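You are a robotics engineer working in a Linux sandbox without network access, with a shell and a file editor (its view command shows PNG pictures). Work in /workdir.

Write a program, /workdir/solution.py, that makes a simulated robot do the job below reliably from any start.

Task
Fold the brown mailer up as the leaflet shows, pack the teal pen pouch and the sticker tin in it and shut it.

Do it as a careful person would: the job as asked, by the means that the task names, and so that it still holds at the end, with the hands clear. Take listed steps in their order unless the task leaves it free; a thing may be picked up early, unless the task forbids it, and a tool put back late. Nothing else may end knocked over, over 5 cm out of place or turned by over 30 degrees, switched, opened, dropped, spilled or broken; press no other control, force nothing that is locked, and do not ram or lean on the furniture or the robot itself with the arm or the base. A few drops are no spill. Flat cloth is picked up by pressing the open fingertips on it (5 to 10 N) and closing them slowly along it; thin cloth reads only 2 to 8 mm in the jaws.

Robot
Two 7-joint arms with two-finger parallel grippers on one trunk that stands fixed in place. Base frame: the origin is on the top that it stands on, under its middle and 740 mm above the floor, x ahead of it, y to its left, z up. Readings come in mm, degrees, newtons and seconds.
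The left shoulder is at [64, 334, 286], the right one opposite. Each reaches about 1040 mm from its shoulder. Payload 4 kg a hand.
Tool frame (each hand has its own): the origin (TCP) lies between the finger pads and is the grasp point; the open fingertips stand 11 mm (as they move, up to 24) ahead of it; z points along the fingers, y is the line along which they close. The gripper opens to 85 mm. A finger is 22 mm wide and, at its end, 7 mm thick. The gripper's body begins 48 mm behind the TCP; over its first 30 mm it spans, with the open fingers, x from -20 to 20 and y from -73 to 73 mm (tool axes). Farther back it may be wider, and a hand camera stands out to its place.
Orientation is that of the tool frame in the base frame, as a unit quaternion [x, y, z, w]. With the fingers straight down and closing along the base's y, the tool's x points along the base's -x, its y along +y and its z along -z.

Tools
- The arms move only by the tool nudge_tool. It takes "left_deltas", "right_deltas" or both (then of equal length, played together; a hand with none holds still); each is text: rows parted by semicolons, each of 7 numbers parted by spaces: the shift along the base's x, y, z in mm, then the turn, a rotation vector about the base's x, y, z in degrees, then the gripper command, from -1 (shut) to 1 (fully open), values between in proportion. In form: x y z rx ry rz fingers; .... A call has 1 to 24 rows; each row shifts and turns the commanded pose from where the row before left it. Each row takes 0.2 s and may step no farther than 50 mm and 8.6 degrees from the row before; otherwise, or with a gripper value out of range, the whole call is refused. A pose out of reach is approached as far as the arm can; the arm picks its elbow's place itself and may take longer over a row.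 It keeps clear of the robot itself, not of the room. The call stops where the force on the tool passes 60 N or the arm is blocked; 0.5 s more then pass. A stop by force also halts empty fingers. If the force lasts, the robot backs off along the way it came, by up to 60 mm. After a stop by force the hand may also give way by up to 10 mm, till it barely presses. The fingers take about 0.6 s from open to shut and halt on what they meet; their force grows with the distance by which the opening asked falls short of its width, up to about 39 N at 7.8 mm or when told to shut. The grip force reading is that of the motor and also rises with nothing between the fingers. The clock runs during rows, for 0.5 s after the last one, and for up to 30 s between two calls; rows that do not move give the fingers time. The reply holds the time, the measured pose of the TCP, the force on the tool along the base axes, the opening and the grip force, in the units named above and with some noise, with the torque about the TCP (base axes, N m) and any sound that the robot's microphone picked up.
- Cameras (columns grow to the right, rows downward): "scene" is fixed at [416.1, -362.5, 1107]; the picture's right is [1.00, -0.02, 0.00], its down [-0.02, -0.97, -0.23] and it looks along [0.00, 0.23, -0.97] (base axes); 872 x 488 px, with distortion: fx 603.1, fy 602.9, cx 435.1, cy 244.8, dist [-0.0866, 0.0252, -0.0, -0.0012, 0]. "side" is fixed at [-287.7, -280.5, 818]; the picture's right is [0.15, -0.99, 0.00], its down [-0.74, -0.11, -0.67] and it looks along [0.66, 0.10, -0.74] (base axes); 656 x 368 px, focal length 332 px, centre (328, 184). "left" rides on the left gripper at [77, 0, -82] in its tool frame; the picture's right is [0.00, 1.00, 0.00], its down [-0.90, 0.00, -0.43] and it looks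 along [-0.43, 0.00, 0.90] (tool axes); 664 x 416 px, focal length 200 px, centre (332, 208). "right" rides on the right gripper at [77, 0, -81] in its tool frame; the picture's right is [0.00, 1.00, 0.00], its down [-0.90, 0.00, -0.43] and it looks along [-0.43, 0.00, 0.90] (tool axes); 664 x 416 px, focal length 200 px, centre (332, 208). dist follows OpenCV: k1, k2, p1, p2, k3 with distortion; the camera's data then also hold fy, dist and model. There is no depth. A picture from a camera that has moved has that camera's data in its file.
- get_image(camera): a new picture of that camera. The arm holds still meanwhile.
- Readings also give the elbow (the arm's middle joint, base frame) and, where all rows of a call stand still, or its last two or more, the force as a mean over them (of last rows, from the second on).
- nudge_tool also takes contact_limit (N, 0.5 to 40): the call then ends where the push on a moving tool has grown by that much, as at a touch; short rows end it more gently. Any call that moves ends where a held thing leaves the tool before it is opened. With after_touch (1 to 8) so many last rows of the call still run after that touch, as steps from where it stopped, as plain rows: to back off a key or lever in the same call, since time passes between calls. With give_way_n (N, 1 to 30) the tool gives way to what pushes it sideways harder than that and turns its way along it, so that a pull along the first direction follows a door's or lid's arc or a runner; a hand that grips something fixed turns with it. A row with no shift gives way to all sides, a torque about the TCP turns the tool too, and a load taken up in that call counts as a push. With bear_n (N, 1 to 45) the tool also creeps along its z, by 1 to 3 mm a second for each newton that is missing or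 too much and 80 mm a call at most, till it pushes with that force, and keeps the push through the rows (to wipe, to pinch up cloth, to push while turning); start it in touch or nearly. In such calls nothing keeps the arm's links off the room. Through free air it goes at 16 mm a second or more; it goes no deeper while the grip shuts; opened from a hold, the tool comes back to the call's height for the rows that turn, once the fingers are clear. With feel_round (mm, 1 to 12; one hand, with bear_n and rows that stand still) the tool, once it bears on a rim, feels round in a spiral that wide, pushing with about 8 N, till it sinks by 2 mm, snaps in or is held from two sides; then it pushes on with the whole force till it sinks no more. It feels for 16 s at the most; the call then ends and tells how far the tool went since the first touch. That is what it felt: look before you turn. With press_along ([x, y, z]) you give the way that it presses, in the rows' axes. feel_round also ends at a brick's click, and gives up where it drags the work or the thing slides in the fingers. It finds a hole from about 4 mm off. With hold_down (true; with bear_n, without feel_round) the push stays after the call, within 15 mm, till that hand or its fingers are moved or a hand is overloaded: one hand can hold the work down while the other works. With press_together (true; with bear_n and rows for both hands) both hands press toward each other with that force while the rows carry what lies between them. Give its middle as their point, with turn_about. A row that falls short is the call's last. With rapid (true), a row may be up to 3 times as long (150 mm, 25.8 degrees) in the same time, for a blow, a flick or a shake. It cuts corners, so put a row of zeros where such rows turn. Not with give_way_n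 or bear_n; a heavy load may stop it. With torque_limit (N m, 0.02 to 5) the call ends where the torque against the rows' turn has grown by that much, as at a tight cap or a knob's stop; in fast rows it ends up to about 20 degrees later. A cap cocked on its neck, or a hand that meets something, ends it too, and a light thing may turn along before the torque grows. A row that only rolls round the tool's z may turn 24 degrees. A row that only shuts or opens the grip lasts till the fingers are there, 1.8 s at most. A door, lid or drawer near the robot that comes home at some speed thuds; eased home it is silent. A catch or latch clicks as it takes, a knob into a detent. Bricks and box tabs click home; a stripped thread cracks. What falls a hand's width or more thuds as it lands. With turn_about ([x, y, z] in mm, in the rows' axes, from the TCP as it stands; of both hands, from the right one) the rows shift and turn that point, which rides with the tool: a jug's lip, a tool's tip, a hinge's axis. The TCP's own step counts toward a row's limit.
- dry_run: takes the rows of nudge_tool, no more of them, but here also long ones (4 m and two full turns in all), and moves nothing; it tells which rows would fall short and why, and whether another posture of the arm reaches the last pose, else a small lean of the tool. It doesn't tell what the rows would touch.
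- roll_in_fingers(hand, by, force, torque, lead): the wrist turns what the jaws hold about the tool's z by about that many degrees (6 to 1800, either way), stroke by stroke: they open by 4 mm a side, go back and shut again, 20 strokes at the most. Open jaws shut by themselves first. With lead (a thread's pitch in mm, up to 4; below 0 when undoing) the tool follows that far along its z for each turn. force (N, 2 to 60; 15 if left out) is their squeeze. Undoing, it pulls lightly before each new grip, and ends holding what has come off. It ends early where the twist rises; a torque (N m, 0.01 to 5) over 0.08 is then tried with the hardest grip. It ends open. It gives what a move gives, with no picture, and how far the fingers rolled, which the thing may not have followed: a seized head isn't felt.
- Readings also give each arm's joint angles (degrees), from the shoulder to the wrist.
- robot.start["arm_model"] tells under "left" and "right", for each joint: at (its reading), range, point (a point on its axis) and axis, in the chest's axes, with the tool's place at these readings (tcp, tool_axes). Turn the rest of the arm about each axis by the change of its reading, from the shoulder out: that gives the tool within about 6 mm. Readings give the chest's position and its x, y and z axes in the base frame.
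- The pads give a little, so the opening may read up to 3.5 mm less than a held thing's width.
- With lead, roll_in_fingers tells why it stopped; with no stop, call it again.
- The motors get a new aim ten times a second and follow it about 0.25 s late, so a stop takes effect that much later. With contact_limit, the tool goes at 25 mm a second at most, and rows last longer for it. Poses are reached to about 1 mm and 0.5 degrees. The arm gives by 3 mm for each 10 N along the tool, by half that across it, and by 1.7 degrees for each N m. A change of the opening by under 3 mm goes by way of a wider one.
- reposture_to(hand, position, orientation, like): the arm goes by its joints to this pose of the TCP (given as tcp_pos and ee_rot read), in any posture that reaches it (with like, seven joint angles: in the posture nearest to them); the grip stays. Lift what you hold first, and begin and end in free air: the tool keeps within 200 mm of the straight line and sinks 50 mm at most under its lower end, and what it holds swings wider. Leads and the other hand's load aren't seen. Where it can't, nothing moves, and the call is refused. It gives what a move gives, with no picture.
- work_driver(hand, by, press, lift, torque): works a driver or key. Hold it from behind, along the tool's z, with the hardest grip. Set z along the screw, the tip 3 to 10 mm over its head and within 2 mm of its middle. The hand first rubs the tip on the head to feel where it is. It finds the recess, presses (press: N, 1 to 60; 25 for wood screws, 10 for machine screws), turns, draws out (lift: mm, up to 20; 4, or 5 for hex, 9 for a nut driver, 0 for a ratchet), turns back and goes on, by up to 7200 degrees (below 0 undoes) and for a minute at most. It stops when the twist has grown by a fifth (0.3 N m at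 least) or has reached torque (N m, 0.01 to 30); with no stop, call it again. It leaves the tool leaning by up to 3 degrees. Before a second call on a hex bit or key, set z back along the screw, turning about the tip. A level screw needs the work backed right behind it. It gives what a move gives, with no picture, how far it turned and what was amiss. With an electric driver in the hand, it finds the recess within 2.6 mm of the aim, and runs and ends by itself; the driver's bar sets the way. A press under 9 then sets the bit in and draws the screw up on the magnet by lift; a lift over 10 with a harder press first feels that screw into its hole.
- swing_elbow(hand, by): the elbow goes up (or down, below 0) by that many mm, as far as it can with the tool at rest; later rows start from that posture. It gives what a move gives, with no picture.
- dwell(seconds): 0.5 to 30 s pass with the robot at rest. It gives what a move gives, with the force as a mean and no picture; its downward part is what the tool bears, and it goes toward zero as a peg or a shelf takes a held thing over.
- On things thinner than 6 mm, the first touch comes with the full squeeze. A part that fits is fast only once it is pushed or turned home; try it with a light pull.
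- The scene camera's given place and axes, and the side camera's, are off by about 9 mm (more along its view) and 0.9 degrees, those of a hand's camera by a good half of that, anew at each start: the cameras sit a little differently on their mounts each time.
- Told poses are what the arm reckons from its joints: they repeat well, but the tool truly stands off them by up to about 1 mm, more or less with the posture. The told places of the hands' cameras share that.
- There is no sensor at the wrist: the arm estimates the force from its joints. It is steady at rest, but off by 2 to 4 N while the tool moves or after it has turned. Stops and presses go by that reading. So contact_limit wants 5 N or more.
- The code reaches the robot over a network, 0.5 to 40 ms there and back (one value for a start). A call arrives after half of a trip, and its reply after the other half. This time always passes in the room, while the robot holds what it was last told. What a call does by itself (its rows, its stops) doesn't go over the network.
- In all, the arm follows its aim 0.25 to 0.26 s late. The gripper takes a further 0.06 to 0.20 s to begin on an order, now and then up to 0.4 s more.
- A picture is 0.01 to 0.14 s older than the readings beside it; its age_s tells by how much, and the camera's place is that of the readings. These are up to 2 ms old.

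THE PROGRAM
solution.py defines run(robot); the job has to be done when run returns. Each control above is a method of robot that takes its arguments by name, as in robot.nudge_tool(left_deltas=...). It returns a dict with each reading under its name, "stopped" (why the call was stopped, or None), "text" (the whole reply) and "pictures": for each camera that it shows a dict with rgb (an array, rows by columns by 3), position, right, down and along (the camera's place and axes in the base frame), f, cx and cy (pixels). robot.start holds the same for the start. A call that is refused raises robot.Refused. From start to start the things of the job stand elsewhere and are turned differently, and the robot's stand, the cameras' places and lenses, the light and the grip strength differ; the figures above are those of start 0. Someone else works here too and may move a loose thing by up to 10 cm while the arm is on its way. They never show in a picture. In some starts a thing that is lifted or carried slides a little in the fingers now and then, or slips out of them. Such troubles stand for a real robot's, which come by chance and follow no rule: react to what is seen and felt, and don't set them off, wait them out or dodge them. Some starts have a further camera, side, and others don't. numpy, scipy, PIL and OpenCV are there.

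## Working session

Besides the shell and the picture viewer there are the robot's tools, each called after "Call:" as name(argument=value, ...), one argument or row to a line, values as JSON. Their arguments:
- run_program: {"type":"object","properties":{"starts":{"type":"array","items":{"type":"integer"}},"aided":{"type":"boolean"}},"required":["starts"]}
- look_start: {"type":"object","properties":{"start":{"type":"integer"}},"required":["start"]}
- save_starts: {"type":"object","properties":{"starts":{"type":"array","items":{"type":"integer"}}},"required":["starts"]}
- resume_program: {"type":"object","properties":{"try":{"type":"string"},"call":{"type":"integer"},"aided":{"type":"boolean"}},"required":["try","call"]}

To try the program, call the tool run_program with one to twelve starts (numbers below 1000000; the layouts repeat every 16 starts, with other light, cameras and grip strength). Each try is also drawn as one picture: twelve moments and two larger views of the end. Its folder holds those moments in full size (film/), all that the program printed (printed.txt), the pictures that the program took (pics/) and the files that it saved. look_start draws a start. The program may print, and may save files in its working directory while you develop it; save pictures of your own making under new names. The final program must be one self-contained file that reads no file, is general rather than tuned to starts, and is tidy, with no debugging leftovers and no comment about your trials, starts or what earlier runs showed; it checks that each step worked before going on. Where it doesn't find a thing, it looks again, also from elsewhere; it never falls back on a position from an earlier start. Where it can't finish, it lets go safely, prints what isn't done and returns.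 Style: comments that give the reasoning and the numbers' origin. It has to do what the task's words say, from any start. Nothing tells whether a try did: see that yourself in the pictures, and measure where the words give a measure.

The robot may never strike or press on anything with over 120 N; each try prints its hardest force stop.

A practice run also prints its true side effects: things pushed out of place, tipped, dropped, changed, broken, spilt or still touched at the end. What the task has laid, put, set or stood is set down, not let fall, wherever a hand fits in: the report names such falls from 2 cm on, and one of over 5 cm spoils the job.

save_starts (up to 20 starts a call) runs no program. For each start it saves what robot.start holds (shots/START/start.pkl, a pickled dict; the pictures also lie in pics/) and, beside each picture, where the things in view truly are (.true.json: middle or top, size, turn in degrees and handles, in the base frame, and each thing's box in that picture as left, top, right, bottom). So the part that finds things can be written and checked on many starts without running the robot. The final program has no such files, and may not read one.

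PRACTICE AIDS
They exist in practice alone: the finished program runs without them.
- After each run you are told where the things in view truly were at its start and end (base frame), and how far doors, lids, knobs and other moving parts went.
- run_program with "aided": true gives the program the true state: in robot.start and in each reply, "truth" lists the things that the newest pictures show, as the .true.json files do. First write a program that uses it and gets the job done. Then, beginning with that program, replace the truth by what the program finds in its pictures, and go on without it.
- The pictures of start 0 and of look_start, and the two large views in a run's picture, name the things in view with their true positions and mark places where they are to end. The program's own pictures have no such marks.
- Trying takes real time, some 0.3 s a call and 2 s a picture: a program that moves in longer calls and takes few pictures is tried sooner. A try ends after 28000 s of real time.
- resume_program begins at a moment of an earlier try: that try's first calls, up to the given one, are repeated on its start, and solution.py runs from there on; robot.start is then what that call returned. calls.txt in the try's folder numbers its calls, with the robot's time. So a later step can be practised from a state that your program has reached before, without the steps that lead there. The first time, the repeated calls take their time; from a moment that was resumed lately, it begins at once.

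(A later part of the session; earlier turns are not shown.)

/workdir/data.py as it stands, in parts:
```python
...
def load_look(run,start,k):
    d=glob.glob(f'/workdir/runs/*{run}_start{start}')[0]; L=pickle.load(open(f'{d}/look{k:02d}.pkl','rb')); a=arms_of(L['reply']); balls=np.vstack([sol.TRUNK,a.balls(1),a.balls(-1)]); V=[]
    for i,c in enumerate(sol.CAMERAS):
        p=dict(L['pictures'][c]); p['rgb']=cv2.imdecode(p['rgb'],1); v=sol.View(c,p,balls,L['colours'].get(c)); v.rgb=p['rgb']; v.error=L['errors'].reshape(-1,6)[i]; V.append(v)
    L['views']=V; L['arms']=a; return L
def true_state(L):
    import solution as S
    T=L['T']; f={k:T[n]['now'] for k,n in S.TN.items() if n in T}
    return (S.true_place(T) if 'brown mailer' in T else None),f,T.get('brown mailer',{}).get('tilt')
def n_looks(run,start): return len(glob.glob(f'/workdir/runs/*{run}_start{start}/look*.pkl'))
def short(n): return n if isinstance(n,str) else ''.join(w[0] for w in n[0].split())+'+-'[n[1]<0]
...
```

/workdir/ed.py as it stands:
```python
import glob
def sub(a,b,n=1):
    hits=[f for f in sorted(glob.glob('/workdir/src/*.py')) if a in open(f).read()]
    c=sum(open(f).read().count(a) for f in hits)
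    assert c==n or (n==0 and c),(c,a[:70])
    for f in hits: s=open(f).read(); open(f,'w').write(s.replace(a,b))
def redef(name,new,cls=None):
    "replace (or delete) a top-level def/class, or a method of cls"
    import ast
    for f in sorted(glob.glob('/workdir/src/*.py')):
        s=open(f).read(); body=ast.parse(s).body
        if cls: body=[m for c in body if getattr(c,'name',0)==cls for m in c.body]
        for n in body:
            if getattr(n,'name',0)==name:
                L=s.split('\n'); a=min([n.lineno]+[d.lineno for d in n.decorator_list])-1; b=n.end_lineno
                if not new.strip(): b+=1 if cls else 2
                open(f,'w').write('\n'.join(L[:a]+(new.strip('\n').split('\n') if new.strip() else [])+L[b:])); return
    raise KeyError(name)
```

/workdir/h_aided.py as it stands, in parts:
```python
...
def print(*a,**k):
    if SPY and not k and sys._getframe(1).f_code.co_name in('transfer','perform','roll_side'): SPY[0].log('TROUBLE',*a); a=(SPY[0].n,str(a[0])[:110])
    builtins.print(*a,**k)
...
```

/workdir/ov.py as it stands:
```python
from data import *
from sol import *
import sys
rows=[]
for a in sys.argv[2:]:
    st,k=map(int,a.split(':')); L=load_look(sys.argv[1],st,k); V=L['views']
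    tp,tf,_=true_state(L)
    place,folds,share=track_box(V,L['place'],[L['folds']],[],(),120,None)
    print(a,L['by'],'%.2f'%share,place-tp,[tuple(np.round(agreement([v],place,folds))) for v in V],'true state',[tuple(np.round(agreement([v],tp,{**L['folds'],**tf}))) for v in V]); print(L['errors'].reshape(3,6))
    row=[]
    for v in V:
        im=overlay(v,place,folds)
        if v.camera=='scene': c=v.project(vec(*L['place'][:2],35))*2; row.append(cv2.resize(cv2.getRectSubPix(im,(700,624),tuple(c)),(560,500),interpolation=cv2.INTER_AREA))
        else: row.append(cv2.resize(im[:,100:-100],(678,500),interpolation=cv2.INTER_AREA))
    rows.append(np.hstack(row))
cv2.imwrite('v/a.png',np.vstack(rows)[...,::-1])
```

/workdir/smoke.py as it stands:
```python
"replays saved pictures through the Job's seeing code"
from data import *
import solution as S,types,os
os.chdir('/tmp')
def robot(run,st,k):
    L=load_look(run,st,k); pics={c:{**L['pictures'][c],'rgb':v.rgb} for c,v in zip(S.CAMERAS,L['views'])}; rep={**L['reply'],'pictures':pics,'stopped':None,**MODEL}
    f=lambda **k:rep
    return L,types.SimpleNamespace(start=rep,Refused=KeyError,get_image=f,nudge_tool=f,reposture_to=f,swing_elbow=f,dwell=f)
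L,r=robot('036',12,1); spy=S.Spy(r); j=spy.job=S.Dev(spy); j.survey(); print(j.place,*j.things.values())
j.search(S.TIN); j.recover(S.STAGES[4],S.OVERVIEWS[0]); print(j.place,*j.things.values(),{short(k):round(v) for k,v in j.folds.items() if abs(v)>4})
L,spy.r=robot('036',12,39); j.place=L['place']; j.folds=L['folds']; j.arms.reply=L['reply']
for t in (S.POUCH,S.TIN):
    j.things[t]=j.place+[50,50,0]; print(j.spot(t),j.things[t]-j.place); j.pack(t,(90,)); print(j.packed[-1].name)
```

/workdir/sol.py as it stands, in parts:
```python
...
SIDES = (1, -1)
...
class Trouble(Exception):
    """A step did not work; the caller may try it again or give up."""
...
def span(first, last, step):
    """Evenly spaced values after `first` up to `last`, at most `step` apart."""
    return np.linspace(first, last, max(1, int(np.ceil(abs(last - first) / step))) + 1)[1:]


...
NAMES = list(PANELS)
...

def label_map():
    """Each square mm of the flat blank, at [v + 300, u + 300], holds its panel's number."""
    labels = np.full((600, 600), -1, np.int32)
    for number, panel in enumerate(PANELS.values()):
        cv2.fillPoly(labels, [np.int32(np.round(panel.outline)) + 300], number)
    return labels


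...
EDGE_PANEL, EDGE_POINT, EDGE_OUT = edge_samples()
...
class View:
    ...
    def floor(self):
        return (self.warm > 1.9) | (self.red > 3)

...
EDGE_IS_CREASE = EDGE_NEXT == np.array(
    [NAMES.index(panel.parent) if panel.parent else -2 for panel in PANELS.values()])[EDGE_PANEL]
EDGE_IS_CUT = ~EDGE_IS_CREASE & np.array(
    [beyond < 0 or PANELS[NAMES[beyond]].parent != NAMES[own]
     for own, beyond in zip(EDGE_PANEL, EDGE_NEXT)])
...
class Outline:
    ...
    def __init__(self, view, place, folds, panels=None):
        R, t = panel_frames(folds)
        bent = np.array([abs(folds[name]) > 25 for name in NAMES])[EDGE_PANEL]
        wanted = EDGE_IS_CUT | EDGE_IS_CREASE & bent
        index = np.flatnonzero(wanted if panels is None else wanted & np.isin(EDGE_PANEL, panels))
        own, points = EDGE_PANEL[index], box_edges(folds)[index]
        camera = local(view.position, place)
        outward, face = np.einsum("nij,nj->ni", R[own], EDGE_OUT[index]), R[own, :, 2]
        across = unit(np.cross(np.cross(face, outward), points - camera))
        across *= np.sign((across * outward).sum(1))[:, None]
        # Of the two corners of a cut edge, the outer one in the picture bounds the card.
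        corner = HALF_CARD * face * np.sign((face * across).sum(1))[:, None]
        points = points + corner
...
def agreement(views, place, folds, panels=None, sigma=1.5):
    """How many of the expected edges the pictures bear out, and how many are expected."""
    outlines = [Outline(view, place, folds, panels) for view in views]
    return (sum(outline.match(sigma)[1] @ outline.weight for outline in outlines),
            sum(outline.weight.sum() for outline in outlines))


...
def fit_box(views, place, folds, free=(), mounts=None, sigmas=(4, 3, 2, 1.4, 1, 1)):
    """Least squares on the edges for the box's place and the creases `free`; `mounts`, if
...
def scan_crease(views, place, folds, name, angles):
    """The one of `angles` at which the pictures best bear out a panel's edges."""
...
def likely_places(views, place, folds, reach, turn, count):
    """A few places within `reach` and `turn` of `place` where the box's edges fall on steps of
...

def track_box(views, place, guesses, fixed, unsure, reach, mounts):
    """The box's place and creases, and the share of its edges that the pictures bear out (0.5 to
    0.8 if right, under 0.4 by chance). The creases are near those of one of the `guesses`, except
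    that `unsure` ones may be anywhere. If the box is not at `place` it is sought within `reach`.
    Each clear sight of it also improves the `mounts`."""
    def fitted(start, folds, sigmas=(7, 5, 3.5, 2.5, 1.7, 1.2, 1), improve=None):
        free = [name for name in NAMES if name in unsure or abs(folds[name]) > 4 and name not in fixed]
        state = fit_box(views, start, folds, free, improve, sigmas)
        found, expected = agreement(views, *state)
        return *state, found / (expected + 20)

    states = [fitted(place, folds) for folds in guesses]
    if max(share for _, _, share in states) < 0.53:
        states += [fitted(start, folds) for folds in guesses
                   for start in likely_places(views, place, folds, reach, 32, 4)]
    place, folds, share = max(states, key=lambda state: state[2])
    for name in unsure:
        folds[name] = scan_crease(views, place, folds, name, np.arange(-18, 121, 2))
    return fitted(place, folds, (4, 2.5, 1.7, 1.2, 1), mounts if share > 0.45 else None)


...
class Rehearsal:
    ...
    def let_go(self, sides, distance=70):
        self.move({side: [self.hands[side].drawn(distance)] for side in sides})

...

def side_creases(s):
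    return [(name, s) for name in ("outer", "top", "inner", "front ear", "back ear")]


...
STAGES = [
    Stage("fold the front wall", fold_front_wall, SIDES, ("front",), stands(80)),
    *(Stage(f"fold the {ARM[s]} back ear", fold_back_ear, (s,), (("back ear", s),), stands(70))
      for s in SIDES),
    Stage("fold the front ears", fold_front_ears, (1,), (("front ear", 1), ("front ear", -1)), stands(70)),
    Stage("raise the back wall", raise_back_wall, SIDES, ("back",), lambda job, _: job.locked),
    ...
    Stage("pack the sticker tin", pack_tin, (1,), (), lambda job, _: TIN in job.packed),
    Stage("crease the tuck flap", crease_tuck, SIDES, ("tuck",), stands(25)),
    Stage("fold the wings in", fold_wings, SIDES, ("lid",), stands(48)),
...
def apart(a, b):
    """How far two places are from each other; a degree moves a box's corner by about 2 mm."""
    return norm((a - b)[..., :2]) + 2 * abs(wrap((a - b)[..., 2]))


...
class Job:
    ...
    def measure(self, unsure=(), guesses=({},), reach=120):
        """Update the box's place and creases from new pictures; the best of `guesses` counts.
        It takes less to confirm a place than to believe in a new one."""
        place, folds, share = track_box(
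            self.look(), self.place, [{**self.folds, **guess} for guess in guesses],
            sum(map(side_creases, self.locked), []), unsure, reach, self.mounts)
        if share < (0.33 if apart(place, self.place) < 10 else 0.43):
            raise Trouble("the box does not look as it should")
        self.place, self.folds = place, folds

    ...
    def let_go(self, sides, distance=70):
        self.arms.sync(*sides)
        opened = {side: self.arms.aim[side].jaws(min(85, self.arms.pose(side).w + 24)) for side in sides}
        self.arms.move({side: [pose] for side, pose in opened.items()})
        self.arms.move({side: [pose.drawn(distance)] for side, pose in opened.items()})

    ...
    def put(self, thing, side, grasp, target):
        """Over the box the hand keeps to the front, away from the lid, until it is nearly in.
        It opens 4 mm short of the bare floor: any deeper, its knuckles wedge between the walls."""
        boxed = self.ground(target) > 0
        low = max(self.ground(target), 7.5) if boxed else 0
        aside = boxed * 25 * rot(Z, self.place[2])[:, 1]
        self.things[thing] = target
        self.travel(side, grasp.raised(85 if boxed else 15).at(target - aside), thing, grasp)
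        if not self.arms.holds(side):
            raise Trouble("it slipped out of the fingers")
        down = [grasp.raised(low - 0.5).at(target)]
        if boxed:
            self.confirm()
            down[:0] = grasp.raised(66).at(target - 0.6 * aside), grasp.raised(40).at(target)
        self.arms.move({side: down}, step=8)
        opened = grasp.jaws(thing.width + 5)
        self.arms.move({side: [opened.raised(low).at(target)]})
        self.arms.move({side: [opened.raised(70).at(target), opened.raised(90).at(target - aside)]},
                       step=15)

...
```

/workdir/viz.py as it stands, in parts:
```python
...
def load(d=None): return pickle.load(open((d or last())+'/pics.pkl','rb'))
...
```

View /workdir/v/a.png

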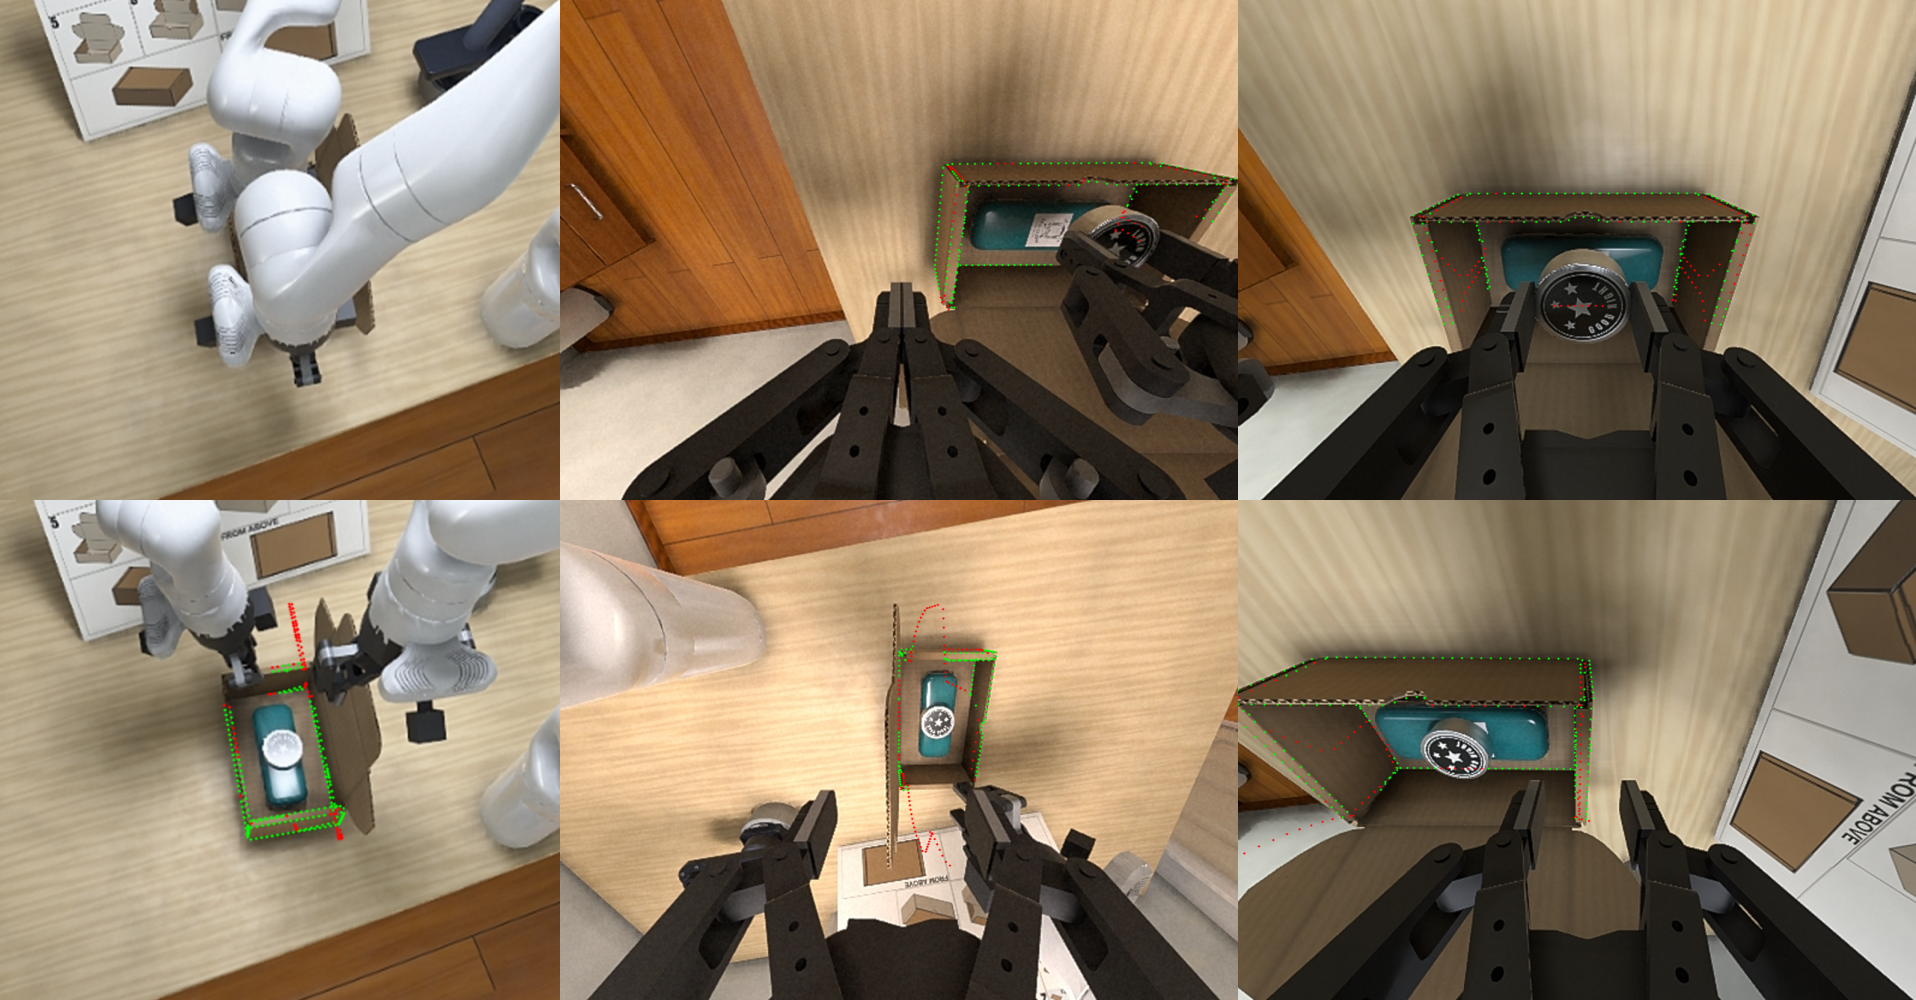

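```bash
cd /workdir && cat > e.py <<'E'
from ed import *
redef('track_box','''
def crease_limits(locked):
    """The least and greatest angle of each crease. A locked side leaves the walls little play."""
    limits = dict.fromkeys(NAMES, (-26, 122))
    for side in locked:
        limits.update(dict.fromkeys(side_creases(side), (90, 90)), front=(84, 90), back=(84, 90))
    return limits


def track_box(views, place, guesses, limits, unsure, reach, mounts):
    """The box's place and creases, and the share of its edges that the pictures bear out (0.5 to
    0.8 if right, under 0.4 by chance). The creases are near those of one of the `guesses`, except
    that `unsure` ones may be anywhere within their `limits`. If the box is not at `place` it is
    sought within `reach`. Each clear sight of it also improves the `mounts`."""
    def fitted(start, folds, sigmas=(7, 5, 3.5, 2.5, 1.7, 1.2, 1), improve=None):
        free = [name for name in NAMES if (name in unsure or abs(folds[name]) > 4) and np.ptp(limits[name])]
        end, folds = fit_box(views, start, folds, free, improve, sigmas)
        folds = {name: float(np.clip(folds[name], *limits[name])) for name in NAMES}
        found, expected = agreement(views, end, folds)
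        return end, folds, found / (expected + 20)

    states = [fitted(place, folds) for folds in guesses]
    if max(share for _, _, share in states) < 0.53:
        states += [fitted(start, folds) for folds in guesses
                   for start in likely_places(views, place, folds, reach, 32, 4)]
    place, folds, share = max(states, key=lambda state: state[2])
    for name in unsure:
        folds[name] = scan_crease(views, place, folds, name, span(limits[name][0] - 2, limits[name][1], 2))
    return fitted(place, folds, (4, 2.5, 1.7, 1.2, 1), mounts if share > 0.45 else None)
''')
sub("sum(map(side_creases, self.locked), []), unsure","crease_limits(self.locked), unsure")
redef('side_creases','')
sub('''def label_map():''','''def side_creases(side):
    """The creases that a side fixes once it is rolled over the ears and locked in the floor."""
    return [(name, side) for name in ("outer", "top", "inner", "front ear", "back ear")]


def label_map():''')
sub('''        wanted = EDGE_IS_CUT | EDGE_IS_CREASE & bent
''','''        buried = [NAMES.index(ear) for s in SIDES for ear in side_creases(s)[3:] if folds["inner", s] > 80]
        wanted = (EDGE_IS_CUT | EDGE_IS_CREASE & bent) & ~np.isin(EDGE_PANEL, buried)
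''')
sub('crease_tuck, SIDES, ("tuck",)','crease_tuck, SIDES, ("back", "tuck")')
sub('''            raise Trouble("it slipped out of the fingers")
''','''            print(f"{thing.name}: it slipped out of the fingers")
            self.let_go([side])
            return
''')
E
python3 e.py; sed -i 's/,\[\],(),120,None)/,crease_limits([s for s in SIDES if L["folds"]["inner",s]==90]),(),120,None)/' ov.py; ./mk h_aided.py
cat > rp.py <<'E'
"rp.py RUN:START.. : replay the tracking over all looks from the saved priors; prints only deviations"
from data import *
from sol import *
import sys
for a in sys.argv[1:]:
    run,st=a.split(':'); st=int(st); d=glob.glob(f'runs/{run}_start{st}')[0]; out=[]; sh=[]
    for k in range(2,n_looks(run,st)+1):
        L=pickle.load(open(f'{d}/look{k:02d}.pkl','rb'))
        if 'measure' not in L['by'] or 'recover' in L['by']: continue
        L=load_look(run,st,k); tp,tf,tilt=true_state(L); lim=crease_limits([s for s in SIDES if L['folds']['inner',s]==90]); f0={n:np.clip(L['folds'][n],*lim[n]) for n in NAMES}
        stage=[s for s in STAGES if s.name==L['stage']][0]; uns=stage.creases if L['by'].startswith('perform') else ()
        if L['by'].startswith(('bend_side','lock_side','lift_flap')) or stage is STAGES[-1]: continue
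        p,f,share=track_box(L['views'],L['place'],[f0],lim,uns,120,None); sh.append(share)
        bad=' '.join('%s=%.0f(%.0f)'%(short(n),tf[n],f[n]) for n in tf if abs(tf[n]-f[n])>(4 if n in('back','lid') else 10))
        if bad or share<.5 or tp is not None and apart(p,tp)>3.5: out.append('L%d %.2f e%.0f %s'%(k,share,apart(p,tp) if tp is not None else -1,bad))
    print(a,'min %.2f mean %.2f'%(min(sh),np.mean(sh)),'; '.join(out),flush=True)
E
(python3 rp.py 059:322 059:305 059:313 059:320 > /tmp/c1 & python3 rp.py 059:319 059:212 059:317 057:318 > /tmp/c2; wait; cat /tmp/c1 /tmp/c2)
```

```text
059:322 min 0.60 mean 0.71 L26 0.70 e1 be-=87(101); L48 0.64 e0 tuck=38(3); L50 0.62 e0 tuck=39(3)
059:305 min 0.59 mean 0.70 
059:313 min 0.58 mean 0.71 
059:320 min 0.61 mean 0.70 
059:319 min 0.51 mean 0.71 
059:212 min 0.50 mean 0.71 
059:317 min 0.57 mean 0.70 
057:318 min 0.50 mean 0.69 L39 0.50 e2 
```

```bash
cd /workdir && python3 smoke.py && python3 fake.py 10 | tail -1
```

```text
[238.8 118.1 115.8] [ 198. -292.   10.] [249. 366.   0.]
[239.2 117.7 115.8] [ 198. -292.   10.] [249. 366.   0.] {}
True [-8.  -5.  94.2]
pen pouch
True [ -7.   -4.  -80.8]
sticker tin
   535s sim, 27s cpu, 29 swings {'swing travel': (29.0,), 'dev': (1.0,)}
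```

Call:
run_program(
  starts=[400,402,403,404,406,407,408,409,411,414],
  aided=true,
)

```text
start 400: the program ran to its end; ended at 736 s after 454 calls; force stops 0; side effects: none; picture: runs/060_start400/film.png
truly, at the start (base frame, mm): brown mailer middle [431.0, -230.0, 2.0], turned -29.0 degrees; teal pen pouch middle [18.0, -120.0, 11.0], turned 90.0 degrees; brown mailer inside top [433.0, -227.0, 3.0], turned -29.0 degrees; sticker tin middle [822.0, -46.0, 9.0], turned 119.0 degrees; mailer leaflet middle [440.0, 177.0, 133.0], turned -12.0 degrees; brown mailer right front ear middle [493.0, -365.0, 2.0], turned to -0.0 degrees (shut 90.0, open 0.0); brown mailer tuck flap middle [557.0, -6.0, 2.0], turned to -0.0 degrees (shut 90.0, open 0.0); brown mailer lid middle [516.0, -78.0, 2.0], turned to -0.0 degrees (shut 90.0, open 0.0); brown mailer right inner wall middle [604.0, -328.0, 2.0], turned to 0.0 degrees (shut 90.0, open 0.0); brown mailer left lid wing middle [420.0, -24.0, 2.0], turned to 0.0 degrees (shut 90.0, open 0.0); brown mailer right wall top middle [575.0, -311.0, 2.0], turned to 0.0 degrees (shut 90.0, open 0.0); brown mailer right outer wall middle [544.0, -294.0, 2.0], turned to -0.0 degrees (shut 90.0, open 0.0); brown mailer front wall middle [388.0, -307.0, 2.0], turned to 0.0 degrees (shut 90.0, open 0.0); brown mailer right lid wing middle [613.0, -132.0, 2.0], turned to 0.0 degrees (shut 90.0, open 0.0); brown mailer back wall middle [474.0, -154.0, 2.0], turned to -0.0 degrees (shut 90.0, open 0.0); brown mailer left back ear middle [369.0, -96.0, 2.0], turned to 0.0 degrees (shut 90.0, open 0.0)
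truly, at the end (base frame, mm): brown mailer middle [336.0, -158.0, 2.0], turned 102.0 degrees; teal pen pouch middle [346.0, -158.0, 14.0], turned -168.0 degrees; brown mailer inside top [332.0, -159.0, 3.0], turned 102.0 degrees; sticker tin middle [347.0, -155.0, 34.0], turned -47.0 degrees; brown mailer left wall top middle [357.0, -251.0, 64.0], turned to 92.7 degrees (shut 90.0, open 0.0); brown mailer right wall top middle [316.0, -65.0, 64.0], turned to 91.3 degrees (shut 90.0, open 0.0); brown mailer left lid wing middle [350.0, -245.0, 42.0], turned to 88.9 degrees (shut 90.0, open 0.0); brown mailer right lid wing middle [313.0, -74.0, 42.0], turned to 88.9 degrees (shut 90.0, open 0.0); brown mailer left outer wall middle [357.0, -254.0, 33.0], turned to 89.5 degrees (shut 90.0, open 0.0); brown mailer right outer wall middle [315.0, -62.0, 33.0], turned to 89.5 degrees (shut 90.0, open 0.0); brown mailer left inner wall middle [356.0, -247.0, 33.0], turned to 86.7 degrees (shut 90.0, open 0.0); brown mailer right inner wall middle [317.0, -69.0, 33.0], turned to 88.0 degrees (shut 90.0, open 0.0); brown mailer left front ear middle [389.0, -244.0, 33.0], turned to 89.5 degrees (shut 90.0, open 0.0); brown mailer right front ear middle [349.0, -58.0, 33.0], turned to 89.5 degrees (shut 90.0, open 0.0); brown mailer left back ear middle [324.0, -258.0, 33.0], turned to 89.5 degrees (shut 90.0, open 0.0); brown mailer right back ear middle [284.0, -72.0, 33.0], turned to 89.5 degrees (shut 90.0, open 0.0)
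truly, parts that move: brown mailer right front ear turns from 90 (shut) to 0 (open) degrees: -0 at the start, -38.7 to 149.4 on the way, 89.5 at the end; brown mailer tuck flap turns from 90 (shut) to 0 (open) degrees: -0 at the start, -0.8 to 115 on the way, 86.2 at the end; brown mailer lid turns from 90 (shut) to 0 (open) degrees: -0 at the start, -1.6 to 92.5 on the way, 92.5 at the end; brown mailer right inner wall turns from 90 (shut) to 0 (open) degrees: 0 at the start, 0 to 104.8 on the way, 88 at the end; brown mailer left lid wing turns from 90 (shut) to 0 (open) degrees: 0 at the start, 0 to 96.2 on the way, 88.9 at the end; brown mailer right wall top turns from 90 (shut) to 0 (open) degrees: 0 at the start, 0 to 95 on the way, 91.3 at the end; brown mailer right outer wall turns from 90 (shut) to 0 (open) degrees: -0 at the start, -0 to 90.5 on the way, 89.5 at the end; brown mailer front wall turns from 90 (shut) to 0 (open) degrees: 0 at the start, 0 to 149.4 on the way, 86.4 at the end
DONE 735.4

start 402: the program ran to its end; ended at 699 s after 442 calls; force stops 0; side effects: none; picture: runs/060_start402/film.png
truly, at the start (base frame, mm): brown mailer middle [248.0, 216.0, 2.0], turned 168.0 degrees; teal pen pouch middle [652.0, 155.0, 11.0], turned -116.0 degrees; brown mailer inside top [247.0, 213.0, 3.0], turned 168.0 degrees; sticker tin middle [17.0, 133.0, 9.0], turned 137.0 degrees; brown mailer left front ear middle [384.0, 275.0, 2.0], turned to -0.0 degrees (shut 90.0, open 0.0); brown mailer front wall middle [267.0, 302.0, 2.0], turned to 0.0 degrees (shut 90.0, open 0.0); brown mailer left lid wing middle [318.0, 22.0, 2.0], turned to 0.0 degrees (shut 90.0, open 0.0); brown mailer left back ear middle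 [347.0, 106.0, 2.0], turned to 0.0 degrees (shut 90.0, open 0.0); mailer leaflet middle [304.0, -178.0, 133.0], turned -180.0 degrees; brown mailer left wall top middle [409.0, 181.0, 2.0], turned to 0.0 degrees (shut 90.0, open 0.0); brown mailer left outer wall middle [375.0, 188.0, 2.0], turned to -0.0 degrees (shut 90.0, open 0.0); brown mailer left inner wall middle [442.0, 174.0, 2.0], turned to 0.0 degrees (shut 90.0, open 0.0); brown mailer lid middle [210.0, 46.0, 2.0], turned to -0.0 degrees (shut 90.0, open 0.0); brown mailer back wall middle [229.0, 130.0, 2.0], turned to -0.0 degrees (shut 90.0, open 0.0); brown mailer tuck flap middle [193.0, -35.0, 2.0], turned to -0.0 degrees (shut 90.0, open 0.0); brown mailer right front ear middle [150.0, 327.0, 2.0], turned to -0.0 degrees (shut 90.0, open 0.0)
truly, at the end (base frame, mm): brown mailer middle [335.0, 161.0, 2.0], turned 77.0 degrees; teal pen pouch middle [339.0, 160.0, 14.0], turned -13.0 degrees; brown mailer inside top [331.0, 162.0, 3.0], turned 77.0 degrees; sticker tin middle [341.0, 162.0, 34.0], turned -4.0 degrees; brown mailer left wall top middle [313.0, 68.0, 65.0], turned to 90.3 degrees (shut 90.0, open 0.0); brown mailer right wall top middle [357.0, 254.0, 64.0], turned to 91.9 degrees (shut 90.0, open 0.0); brown mailer left lid wing middle [308.0, 78.0, 42.0], turned to 88.9 degrees (shut 90.0, open 0.0); brown mailer right lid wing middle [348.0, 248.0, 41.0], turned to 88.9 degrees (shut 90.0, open 0.0); brown mailer left outer wall middle [312.0, 65.0, 33.0], turned to 89.5 degrees (shut 90.0, open 0.0); brown mailer right outer wall middle [357.0, 257.0, 33.0], turned to 89.5 degrees (shut 90.0, open 0.0); brown mailer left inner wall middle [313.0, 72.0, 34.0], turned to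 89.0 degrees (shut 90.0, open 0.0); brown mailer left front ear middle [346.0, 60.0, 34.0], turned to 89.4 degrees (shut 90.0, open 0.0); brown mailer right inner wall middle [356.0, 250.0, 33.0], turned to 87.5 degrees (shut 90.0, open 0.0); brown mailer right front ear middle [390.0, 246.0, 34.0], turned to 89.4 degrees (shut 90.0, open 0.0); brown mailer right back ear middle [323.0, 262.0, 34.0], turned to 89.4 degrees (shut 90.0, open 0.0); brown mailer left back ear middle [279.0, 76.0, 34.0], turned to 89.4 degrees (shut 90.0, open 0.0)
truly, parts that move: brown mailer left front ear turns from 90 (shut) to 0 (open) degrees: -0 at the start, -32.9 to 149.1 on the way, 89.4 at the end; brown mailer front wall turns from 90 (shut) to 0 (open) degrees: 0 at the start, 0 to 148.1 on the way, 84.5 at the end; brown mailer left lid wing turns from 90 (shut) to 0 (open) degrees: 0 at the start, 0 to 97 on the way, 88.9 at the end; brown mailer left back ear turns from 90 (shut) to 0 (open) degrees: 0 at the start, 0 to 169.3 on the way, 89.4 at the end; brown mailer left wall top turns from 90 (shut) to 0 (open) degrees: 0 at the start, 0 to 95.5 on the way, 90.3 at the end; brown mailer left outer wall turns from 90 (shut) to 0 (open) degrees: -0 at the start, -0 to 90.5 on the way, 89.5 at the end; brown mailer left inner wall turns from 90 (shut) to 0 (open) degrees: 0 at the start, 0 to 110.3 on the way, 89 at the end; brown mailer lid turns from 90 (shut) to 0 (open) degrees: -0 at the start, -1.5 to 94.7 on the way, 94.7 at the end
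DONE 698.7

start 403: the program ran to its end; ended at 673 s after 407 calls; force stops 0; side effects: none; picture: runs/060_start403/film.png
truly, at the start (base frame, mm): brown mailer middle [206.0, -102.0, 2.0], turned 56.0 degrees; teal pen pouch middle [265.0, -399.0, 11.0], turned -36.0 degrees; brown mailer inside top [203.0, -100.0, 3.0], turned 56.0 degrees; sticker tin middle [62.0, 220.0, 9.0], turned -25.0 degrees; brown mailer right front ear middle [345.0, -51.0, 2.0], turned to -0.0 degrees (shut 90.0, open 0.0); brown mailer right wall top middle [298.0, 35.0, 2.0], turned to 0.0 degrees (shut 90.0, open 0.0); brown mailer right outer wall middle [279.0, 6.0, 2.0], turned to -0.0 degrees (shut 90.0, open 0.0); brown mailer right inner wall middle [317.0, 63.0, 2.0], turned to 0.0 degrees (shut 90.0, open 0.0); brown mailer front wall middle [279.0, -151.0, 2.0], turned to 0.0 degrees (shut 90.0, open 0.0); brown mailer right back ear middle [201.0, 46.0, 2.0], turned to 0.0 degrees (shut 90.0, open 0.0); brown mailer back wall middle [133.0, -53.0, 2.0], turned to -0.0 degrees (shut 90.0, open 0.0); brown mailer left front ear middle [212.0, -250.0, 2.0], turned to -0.0 degrees (shut 90.0, open 0.0); brown mailer right lid wing middle [123.0, 87.0, 2.0], turned to 0.0 degrees (shut 90.0, open 0.0); brown mailer left outer wall middle [134.0, -210.0, 2.0], turned to -0.0 degrees (shut 90.0, open 0.0); brown mailer lid middle [61.0, -5.0, 2.0], turned to -0.0 degrees (shut 90.0, open 0.0); brown mailer left back ear middle [68.0, -154.0, 2.0], turned to 0.0 degrees (shut 90.0, open 0.0)
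truly, at the end (base frame, mm): brown mailer middle [323.0, -146.0, 2.0], turned 101.0 degrees; teal pen pouch middle [334.0, -146.0, 14.0], turned 13.0 degrees; sticker tin middle [332.0, -143.0, 34.0], turned 36.0 degrees; brown mailer right wall top middle [305.0, -52.0, 64.0], turned to 91.1 degrees (shut 90.0, open 0.0); brown mailer left wall top middle [340.0, -239.0, 64.0], turned to 92.5 degrees (shut 90.0, open 0.0); brown mailer right lid wing middle [302.0, -61.0, 41.0], turned to 89.0 degrees (shut 90.0, open 0.0); brown mailer left lid wing middle [334.0, -233.0, 41.0], turned to 89.0 degrees (shut 90.0, open 0.0); brown mailer right outer wall middle [304.0, -49.0, 33.0], turned to 89.5 degrees (shut 90.0, open 0.0); brown mailer left outer wall middle [341.0, -243.0, 33.0], turned to 89.5 degrees (shut 90.0, open 0.0); brown mailer right inner wall middle [305.0, -56.0, 33.0], turned to 88.2 degrees (shut 90.0, open 0.0); brown mailer left inner wall middle [340.0, -236.0, 33.0], turned to 86.9 degrees (shut 90.0, open 0.0); brown mailer right front ear middle [337.0, -46.0, 33.0], turned to 89.5 degrees (shut 90.0, open 0.0); brown mailer left front ear middle [373.0, -233.0, 33.0], turned to 89.5 degrees (shut 90.0, open 0.0); brown mailer left back ear middle [308.0, -245.0, 33.0], turned to 89.5 degrees (shut 90.0, open 0.0); brown mailer right back ear middle [272.0, -59.0, 33.0], turned to 89.5 degrees (shut 90.0, open 0.0); brown mailer lid middle [317.0, -147.0, 65.0], turned to 93.0 degrees (shut 90.0, open 0.0)
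truly, parts that move: brown mailer right front ear turns from 90 (shut) to 0 (open) degrees: -0 at the start, -43.2 to 149.6 on the way, 89.5 at the end; brown mailer right wall top turns from 90 (shut) to 0 (open) degrees: 0 at the start, -0.5 to 99 on the way, 91.1 at the end; brown mailer right outer wall turns from 90 (shut) to 0 (open) degrees: -0 at the start, -0 to 90.4 on the way, 89.5 at the end; brown mailer right inner wall turns from 90 (shut) to 0 (open) degrees: 0 at the start, 0 to 109.9 on the way, 88.2 at the end; brown mailer front wall turns from 90 (shut) to 0 (open) degrees: 0 at the start, 0 to 150.6 on the way, 86.6 at the end; brown mailer right back ear turns from 90 (shut) to 0 (open) degrees: 0 at the start, 0 to 170.3 on the way, 89.5 at the end; brown mailer back wall turns from 90 (shut) to 0 (open) degrees: -0 at the start, -0 to 91.3 on the way, 86.6 at the end; brown mailer left front ear turns from 90 (shut) to 0 (open) degrees: -0 at the start, -43.2 to 149.9 on the way, 89.5 at the end
DONE 663.6

start 404: the program ran to its end; ended at 692 s after 443 calls; force stops 0; side effects: none; picture: runs/060_start404/film.png
truly, at the start (base frame, mm): brown mailer middle [227.0, -31.0, 2.0], turned 73.0 degrees; teal pen pouch middle [267.0, -419.0, 11.0], turned 74.0 degrees; brown mailer inside top [223.0, -30.0, 3.0], turned 73.0 degrees; sticker tin middle [101.0, 224.0, 9.0], turned -22.0 degrees; brown mailer right front ear middle [345.0, 58.0, 2.0], turned to -0.0 degrees (shut 90.0, open 0.0); brown mailer right wall top middle [275.0, 127.0, 2.0], turned to 0.0 degrees (shut 90.0, open 0.0); brown mailer right inner wall middle [285.0, 159.0, 2.0], turned to 0.0 degrees (shut 90.0, open 0.0); brown mailer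 right outer wall middle [265.0, 93.0, 2.0], turned to -0.0 degrees (shut 90.0, open 0.0); brown mailer front wall middle [311.0, -57.0, 2.0], turned to 0.0 degrees (shut 90.0, open 0.0); brown mailer left front ear middle [275.0, -171.0, 2.0], turned to -0.0 degrees (shut 90.0, open 0.0); brown mailer right back ear middle [179.0, 109.0, 2.0], turned to 0.0 degrees (shut 90.0, open 0.0); brown mailer left inner wall middle [170.0, -222.0, 2.0], turned to 0.0 degrees (shut 90.0, open 0.0); brown mailer left wall top middle [179.0, -189.0, 2.0], turned to 0.0 degrees (shut 90.0, open 0.0); brown mailer back wall middle [143.0, -6.0, 2.0], turned to -0.0 degrees (shut 90.0, open 0.0); brown mailer left outer wall middle [190.0, -156.0, 2.0], turned to -0.0 degrees (shut 90.0, open 0.0)
truly, at the end (base frame, mm): brown mailer middle [324.0, -162.0, 2.0], turned 102.0 degrees; teal pen pouch middle [334.0, -162.0, 14.0], turned -167.0 degrees; brown mailer inside top [320.0, -162.0, 3.0], turned 102.0 degrees; sticker tin middle [335.0, -161.0, 34.0], turned 126.0 degrees; brown mailer left wall top middle [344.0, -255.0, 64.0], turned to 92.2 degrees (shut 90.0, open 0.0); brown mailer right wall top middle [304.0, -69.0, 65.0], turned to 90.4 degrees (shut 90.0, open 0.0); brown mailer left lid wing middle [340.0, -248.0, 41.0], turned to 89.0 degrees (shut 90.0, open 0.0); brown mailer right lid wing middle [303.0, -77.0, 41.0], turned to 89.0 degrees (shut 90.0, open 0.0); brown mailer right outer wall middle [303.0, -65.0, 33.0], turned to 89.6 degrees (shut 90.0, open 0.0); brown mailer left outer wall middle [345.0, -258.0, 33.0], turned to 89.6 degrees (shut 90.0, open 0.0); brown mailer right inner wall middle [304.0, -72.0, 34.0], turned to 88.9 degrees (shut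 90.0, open 0.0); brown mailer left inner wall middle [343.0, -251.0, 33.0], turned to 87.2 degrees (shut 90.0, open 0.0); brown mailer right front ear middle [335.0, -62.0, 32.0], turned to 89.5 degrees (shut 90.0, open 0.0); brown mailer left front ear middle [375.0, -248.0, 32.0], turned to 89.5 degrees (shut 90.0, open 0.0); brown mailer left back ear middle [313.0, -261.0, 32.0], turned to 89.5 degrees (shut 90.0, open 0.0); brown mailer right back ear middle [272.0, -75.0, 32.0], turned to 89.5 degrees (shut 90.0, open 0.0)
truly, parts that move: brown mailer right front ear turns from 90 (shut) to 0 (open) degrees: -0 at the start, -35 to 149.6 on the way, 89.5 at the end; brown mailer right wall top turns from 90 (shut) to 0 (open) degrees: 0 at the start, 0 to 94 on the way, 90.4 at the end; brown mailer right inner wall turns from 90 (shut) to 0 (open) degrees: 0 at the start, 0 to 109.8 on the way, 88.9 at the end; brown mailer right outer wall turns from 90 (shut) to 0 (open) degrees: -0 at the start, -0 to 90.4 on the way, 89.6 at the end; brown mailer front wall turns from 90 (shut) to 0 (open) degrees: 0 at the start, 0 to 148.6 on the way, 88.8 at the end; brown mailer left front ear turns from 90 (shut) to 0 (open) degrees: -0 at the start, -35 to 150 on the way, 89.5 at the end; brown mailer right back ear turns from 90 (shut) to 0 (open) degrees: 0 at the start, -0.1 to 170.6 on the way, 89.5 at the end; brown mailer left inner wall turns from 90 (shut) to 0 (open) degrees: 0 at the start, 0 to 99.3 on the way, 87.2 at the end
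pen pouch: it slipped out of the fingers
32 sticker tin: it does not sit well in the fingers
DONE 691.2

start 406: the program ran to its end; ended at 738 s after 453 calls; force stops 0; side effects: none; picture: runs/060_start406/film.png
truly, at the start (base frame, mm): brown mailer middle [241.0, 21.0, 2.0], turned 95.0 degrees; teal pen pouch middle [196.0, -338.0, 11.0], turned -106.0 degrees; brown mailer inside top [237.0, 21.0, 3.0], turned 95.0 degrees; sticker tin middle [80.0, 234.0, 9.0], turned -87.0 degrees; brown mailer left front ear middle [338.0, -90.0, 2.0], turned to -0.0 degrees (shut 90.0, open 0.0); brown mailer right front ear middle [316.0, 149.0, 2.0], turned to -0.0 degrees (shut 90.0, open 0.0); brown mailer left inner wall middle [259.0, -177.0, 2.0], turned to 0.0 degrees (shut 90.0, open 0.0); brown mailer left wall top middle [256.0, -143.0, 2.0], turned to 0.0 degrees (shut 90.0, open 0.0); brown mailer front wall middle [328.0, 30.0, 2.0], turned to -0.0 degrees (shut 90.0, open 0.0); brown mailer left outer wall middle [253.0, -108.0, 2.0], turned to -0.0 degrees (shut 90.0, open 0.0); brown mailer right outer wall middle [229.0, 151.0, 2.0], turned to -0.0 degrees (shut 90.0, open 0.0); brown mailer right wall top middle [225.0, 186.0, 2.0], turned to 0.0 degrees (shut 90.0, open 0.0); brown mailer right inner wall middle [222.0, 220.0, 2.0], turned to 0.0 degrees (shut 90.0, open 0.0); brown mailer left back ear middle [165.0, -106.0, 2.0], turned to 0.0 degrees (shut 90.0, open 0.0); brown mailer right back ear middle [143.0, 133.0, 2.0], turned to 0.0 degrees (shut 90.0, open 0.0); brown mailer back wall middle [153.0, 13.0, 2.0], turned to -0.0 degrees (shut 90.0, open 0.0)
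truly, at the end (base frame, mm): brown mailer middle [306.0, 1.0, 2.0], turned 87.0 degrees; teal pen pouch middle [315.0, -3.0, 14.0], turned 177.0 degrees; brown mailer inside top [302.0, 1.0, 3.0], turned 87.0 degrees; sticker tin middle [316.0, -2.0, 34.0], turned -33.0 degrees; brown mailer left wall top middle [302.0, -94.0, 64.0], turned to 91.5 degrees (shut 90.0, open 0.0); brown mailer right wall top middle [310.0, 96.0, 64.0], turned to 92.6 degrees (shut 90.0, open 0.0); brown mailer left lid wing middle [299.0, -86.0, 42.0], turned to 88.9 degrees (shut 90.0, open 0.0); brown mailer right lid wing middle [307.0, 88.0, 42.0], turned to 88.9 degrees (shut 90.0, open 0.0); brown mailer left outer wall middle [302.0, -98.0, 33.0], turned to 89.5 degrees (shut 90.0, open 0.0); brown mailer right outer wall middle [310.0, 99.0, 33.0], turned to 89.6 degrees (shut 90.0, open 0.0); brown mailer left inner wall middle [302.0, -91.0, 33.0], turned to 87.9 degrees (shut 90.0, open 0.0); brown mailer right inner wall middle [310.0, 92.0, 33.0], turned to 86.7 degrees (shut 90.0, open 0.0); brown mailer left back ear middle [269.0, -93.0, 33.0], turned to 89.5 degrees (shut 90.0, open 0.0); brown mailer left front ear middle [334.0, -96.0, 32.0], turned to 89.5 degrees (shut 90.0, open 0.0); brown mailer right back ear middle [278.0, 97.0, 33.0], turned to 89.5 degrees (shut 90.0, open 0.0); brown mailer right front ear middle [342.0, 94.0, 32.0], turned to 89.5 degrees (shut 90.0, open 0.0)
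truly, parts that move: brown mailer left front ear turns from 90 (shut) to 0 (open) degrees: -0 at the start, -36.9 to 150 on the way, 89.5 at the end; brown mailer right front ear turns from 90 (shut) to 0 (open) degrees: -0 at the start, -36.9 to 150.5 on the way, 89.5 at the end; brown mailer left inner wall turns from 90 (shut) to 0 (open) degrees: 0 at the start, 0 to 108.8 on the way, 87.9 at the end; brown mailer left wall top turns from 90 (shut) to 0 (open) degrees: 0 at the start, 0 to 94.9 on the way, 91.5 at the end; brown mailer front wall turns from 90 (shut) to 0 (open) degrees: -0 at the start, -0 to 149 on the way, 89.1 at the end; brown mailer left outer wall turns from 90 (shut) to 0 (open) degrees: -0 at the start, -0 to 90.4 on the way, 89.5 at the end; brown mailer right outer wall turns from 90 (shut) to 0 (open) degrees: -0 at the start, -0 to 90.4 on the way, 89.6 at the end; brown mailer right wall top turns from 90 (shut) to 0 (open) degrees: 0 at the start, 0 to 99.3 on the way, 92.6 at the end
DONE 728.4

start 407: the program ran to its end; ended at 929 s after 623 calls; force stops 0; side effects: none; picture: runs/060_start407/film.png
truly, at the start (base frame, mm): brown mailer middle [186.0, 14.0, 2.0], turned 86.0 degrees; teal pen pouch middle [8.0, -208.0, 11.0], turned 74.0 degrees; brown mailer inside top [182.0, 14.0, 3.0], turned 86.0 degrees; sticker tin middle [226.0, 371.0, 9.0], turned -145.0 degrees; brown mailer left front ear middle [264.0, -112.0, 2.0], turned to -0.0 degrees (shut 90.0, open 0.0); brown mailer right front ear middle [282.0, 127.0, 2.0], turned to -0.0 degrees (shut 90.0, open 0.0); brown mailer front wall middle [274.0, 8.0, 2.0], turned to 0.0 degrees (shut 90.0, open 0.0); brown mailer right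 inner wall middle [201.0, 213.0, 2.0], turned to 0.0 degrees (shut 90.0, open 0.0); brown mailer right wall top middle [199.0, 179.0, 2.0], turned to 0.0 degrees (shut 90.0, open 0.0); brown mailer left outer wall middle [177.0, -116.0, 2.0], turned to -0.0 degrees (shut 90.0, open 0.0); brown mailer left wall top middle [174.0, -150.0, 2.0], turned to 0.0 degrees (shut 90.0, open 0.0); brown mailer right outer wall middle [196.0, 144.0, 2.0], turned to -0.0 degrees (shut 90.0, open 0.0); brown mailer left inner wall middle [171.0, -184.0, 2.0], turned to 0.0 degrees (shut 90.0, open 0.0); brown mailer left back ear middle [91.0, -99.0, 2.0], turned to 0.0 degrees (shut 90.0, open 0.0); brown mailer back wall middle [98.0, 21.0, 2.0], turned to -0.0 degrees (shut 90.0, open 0.0)
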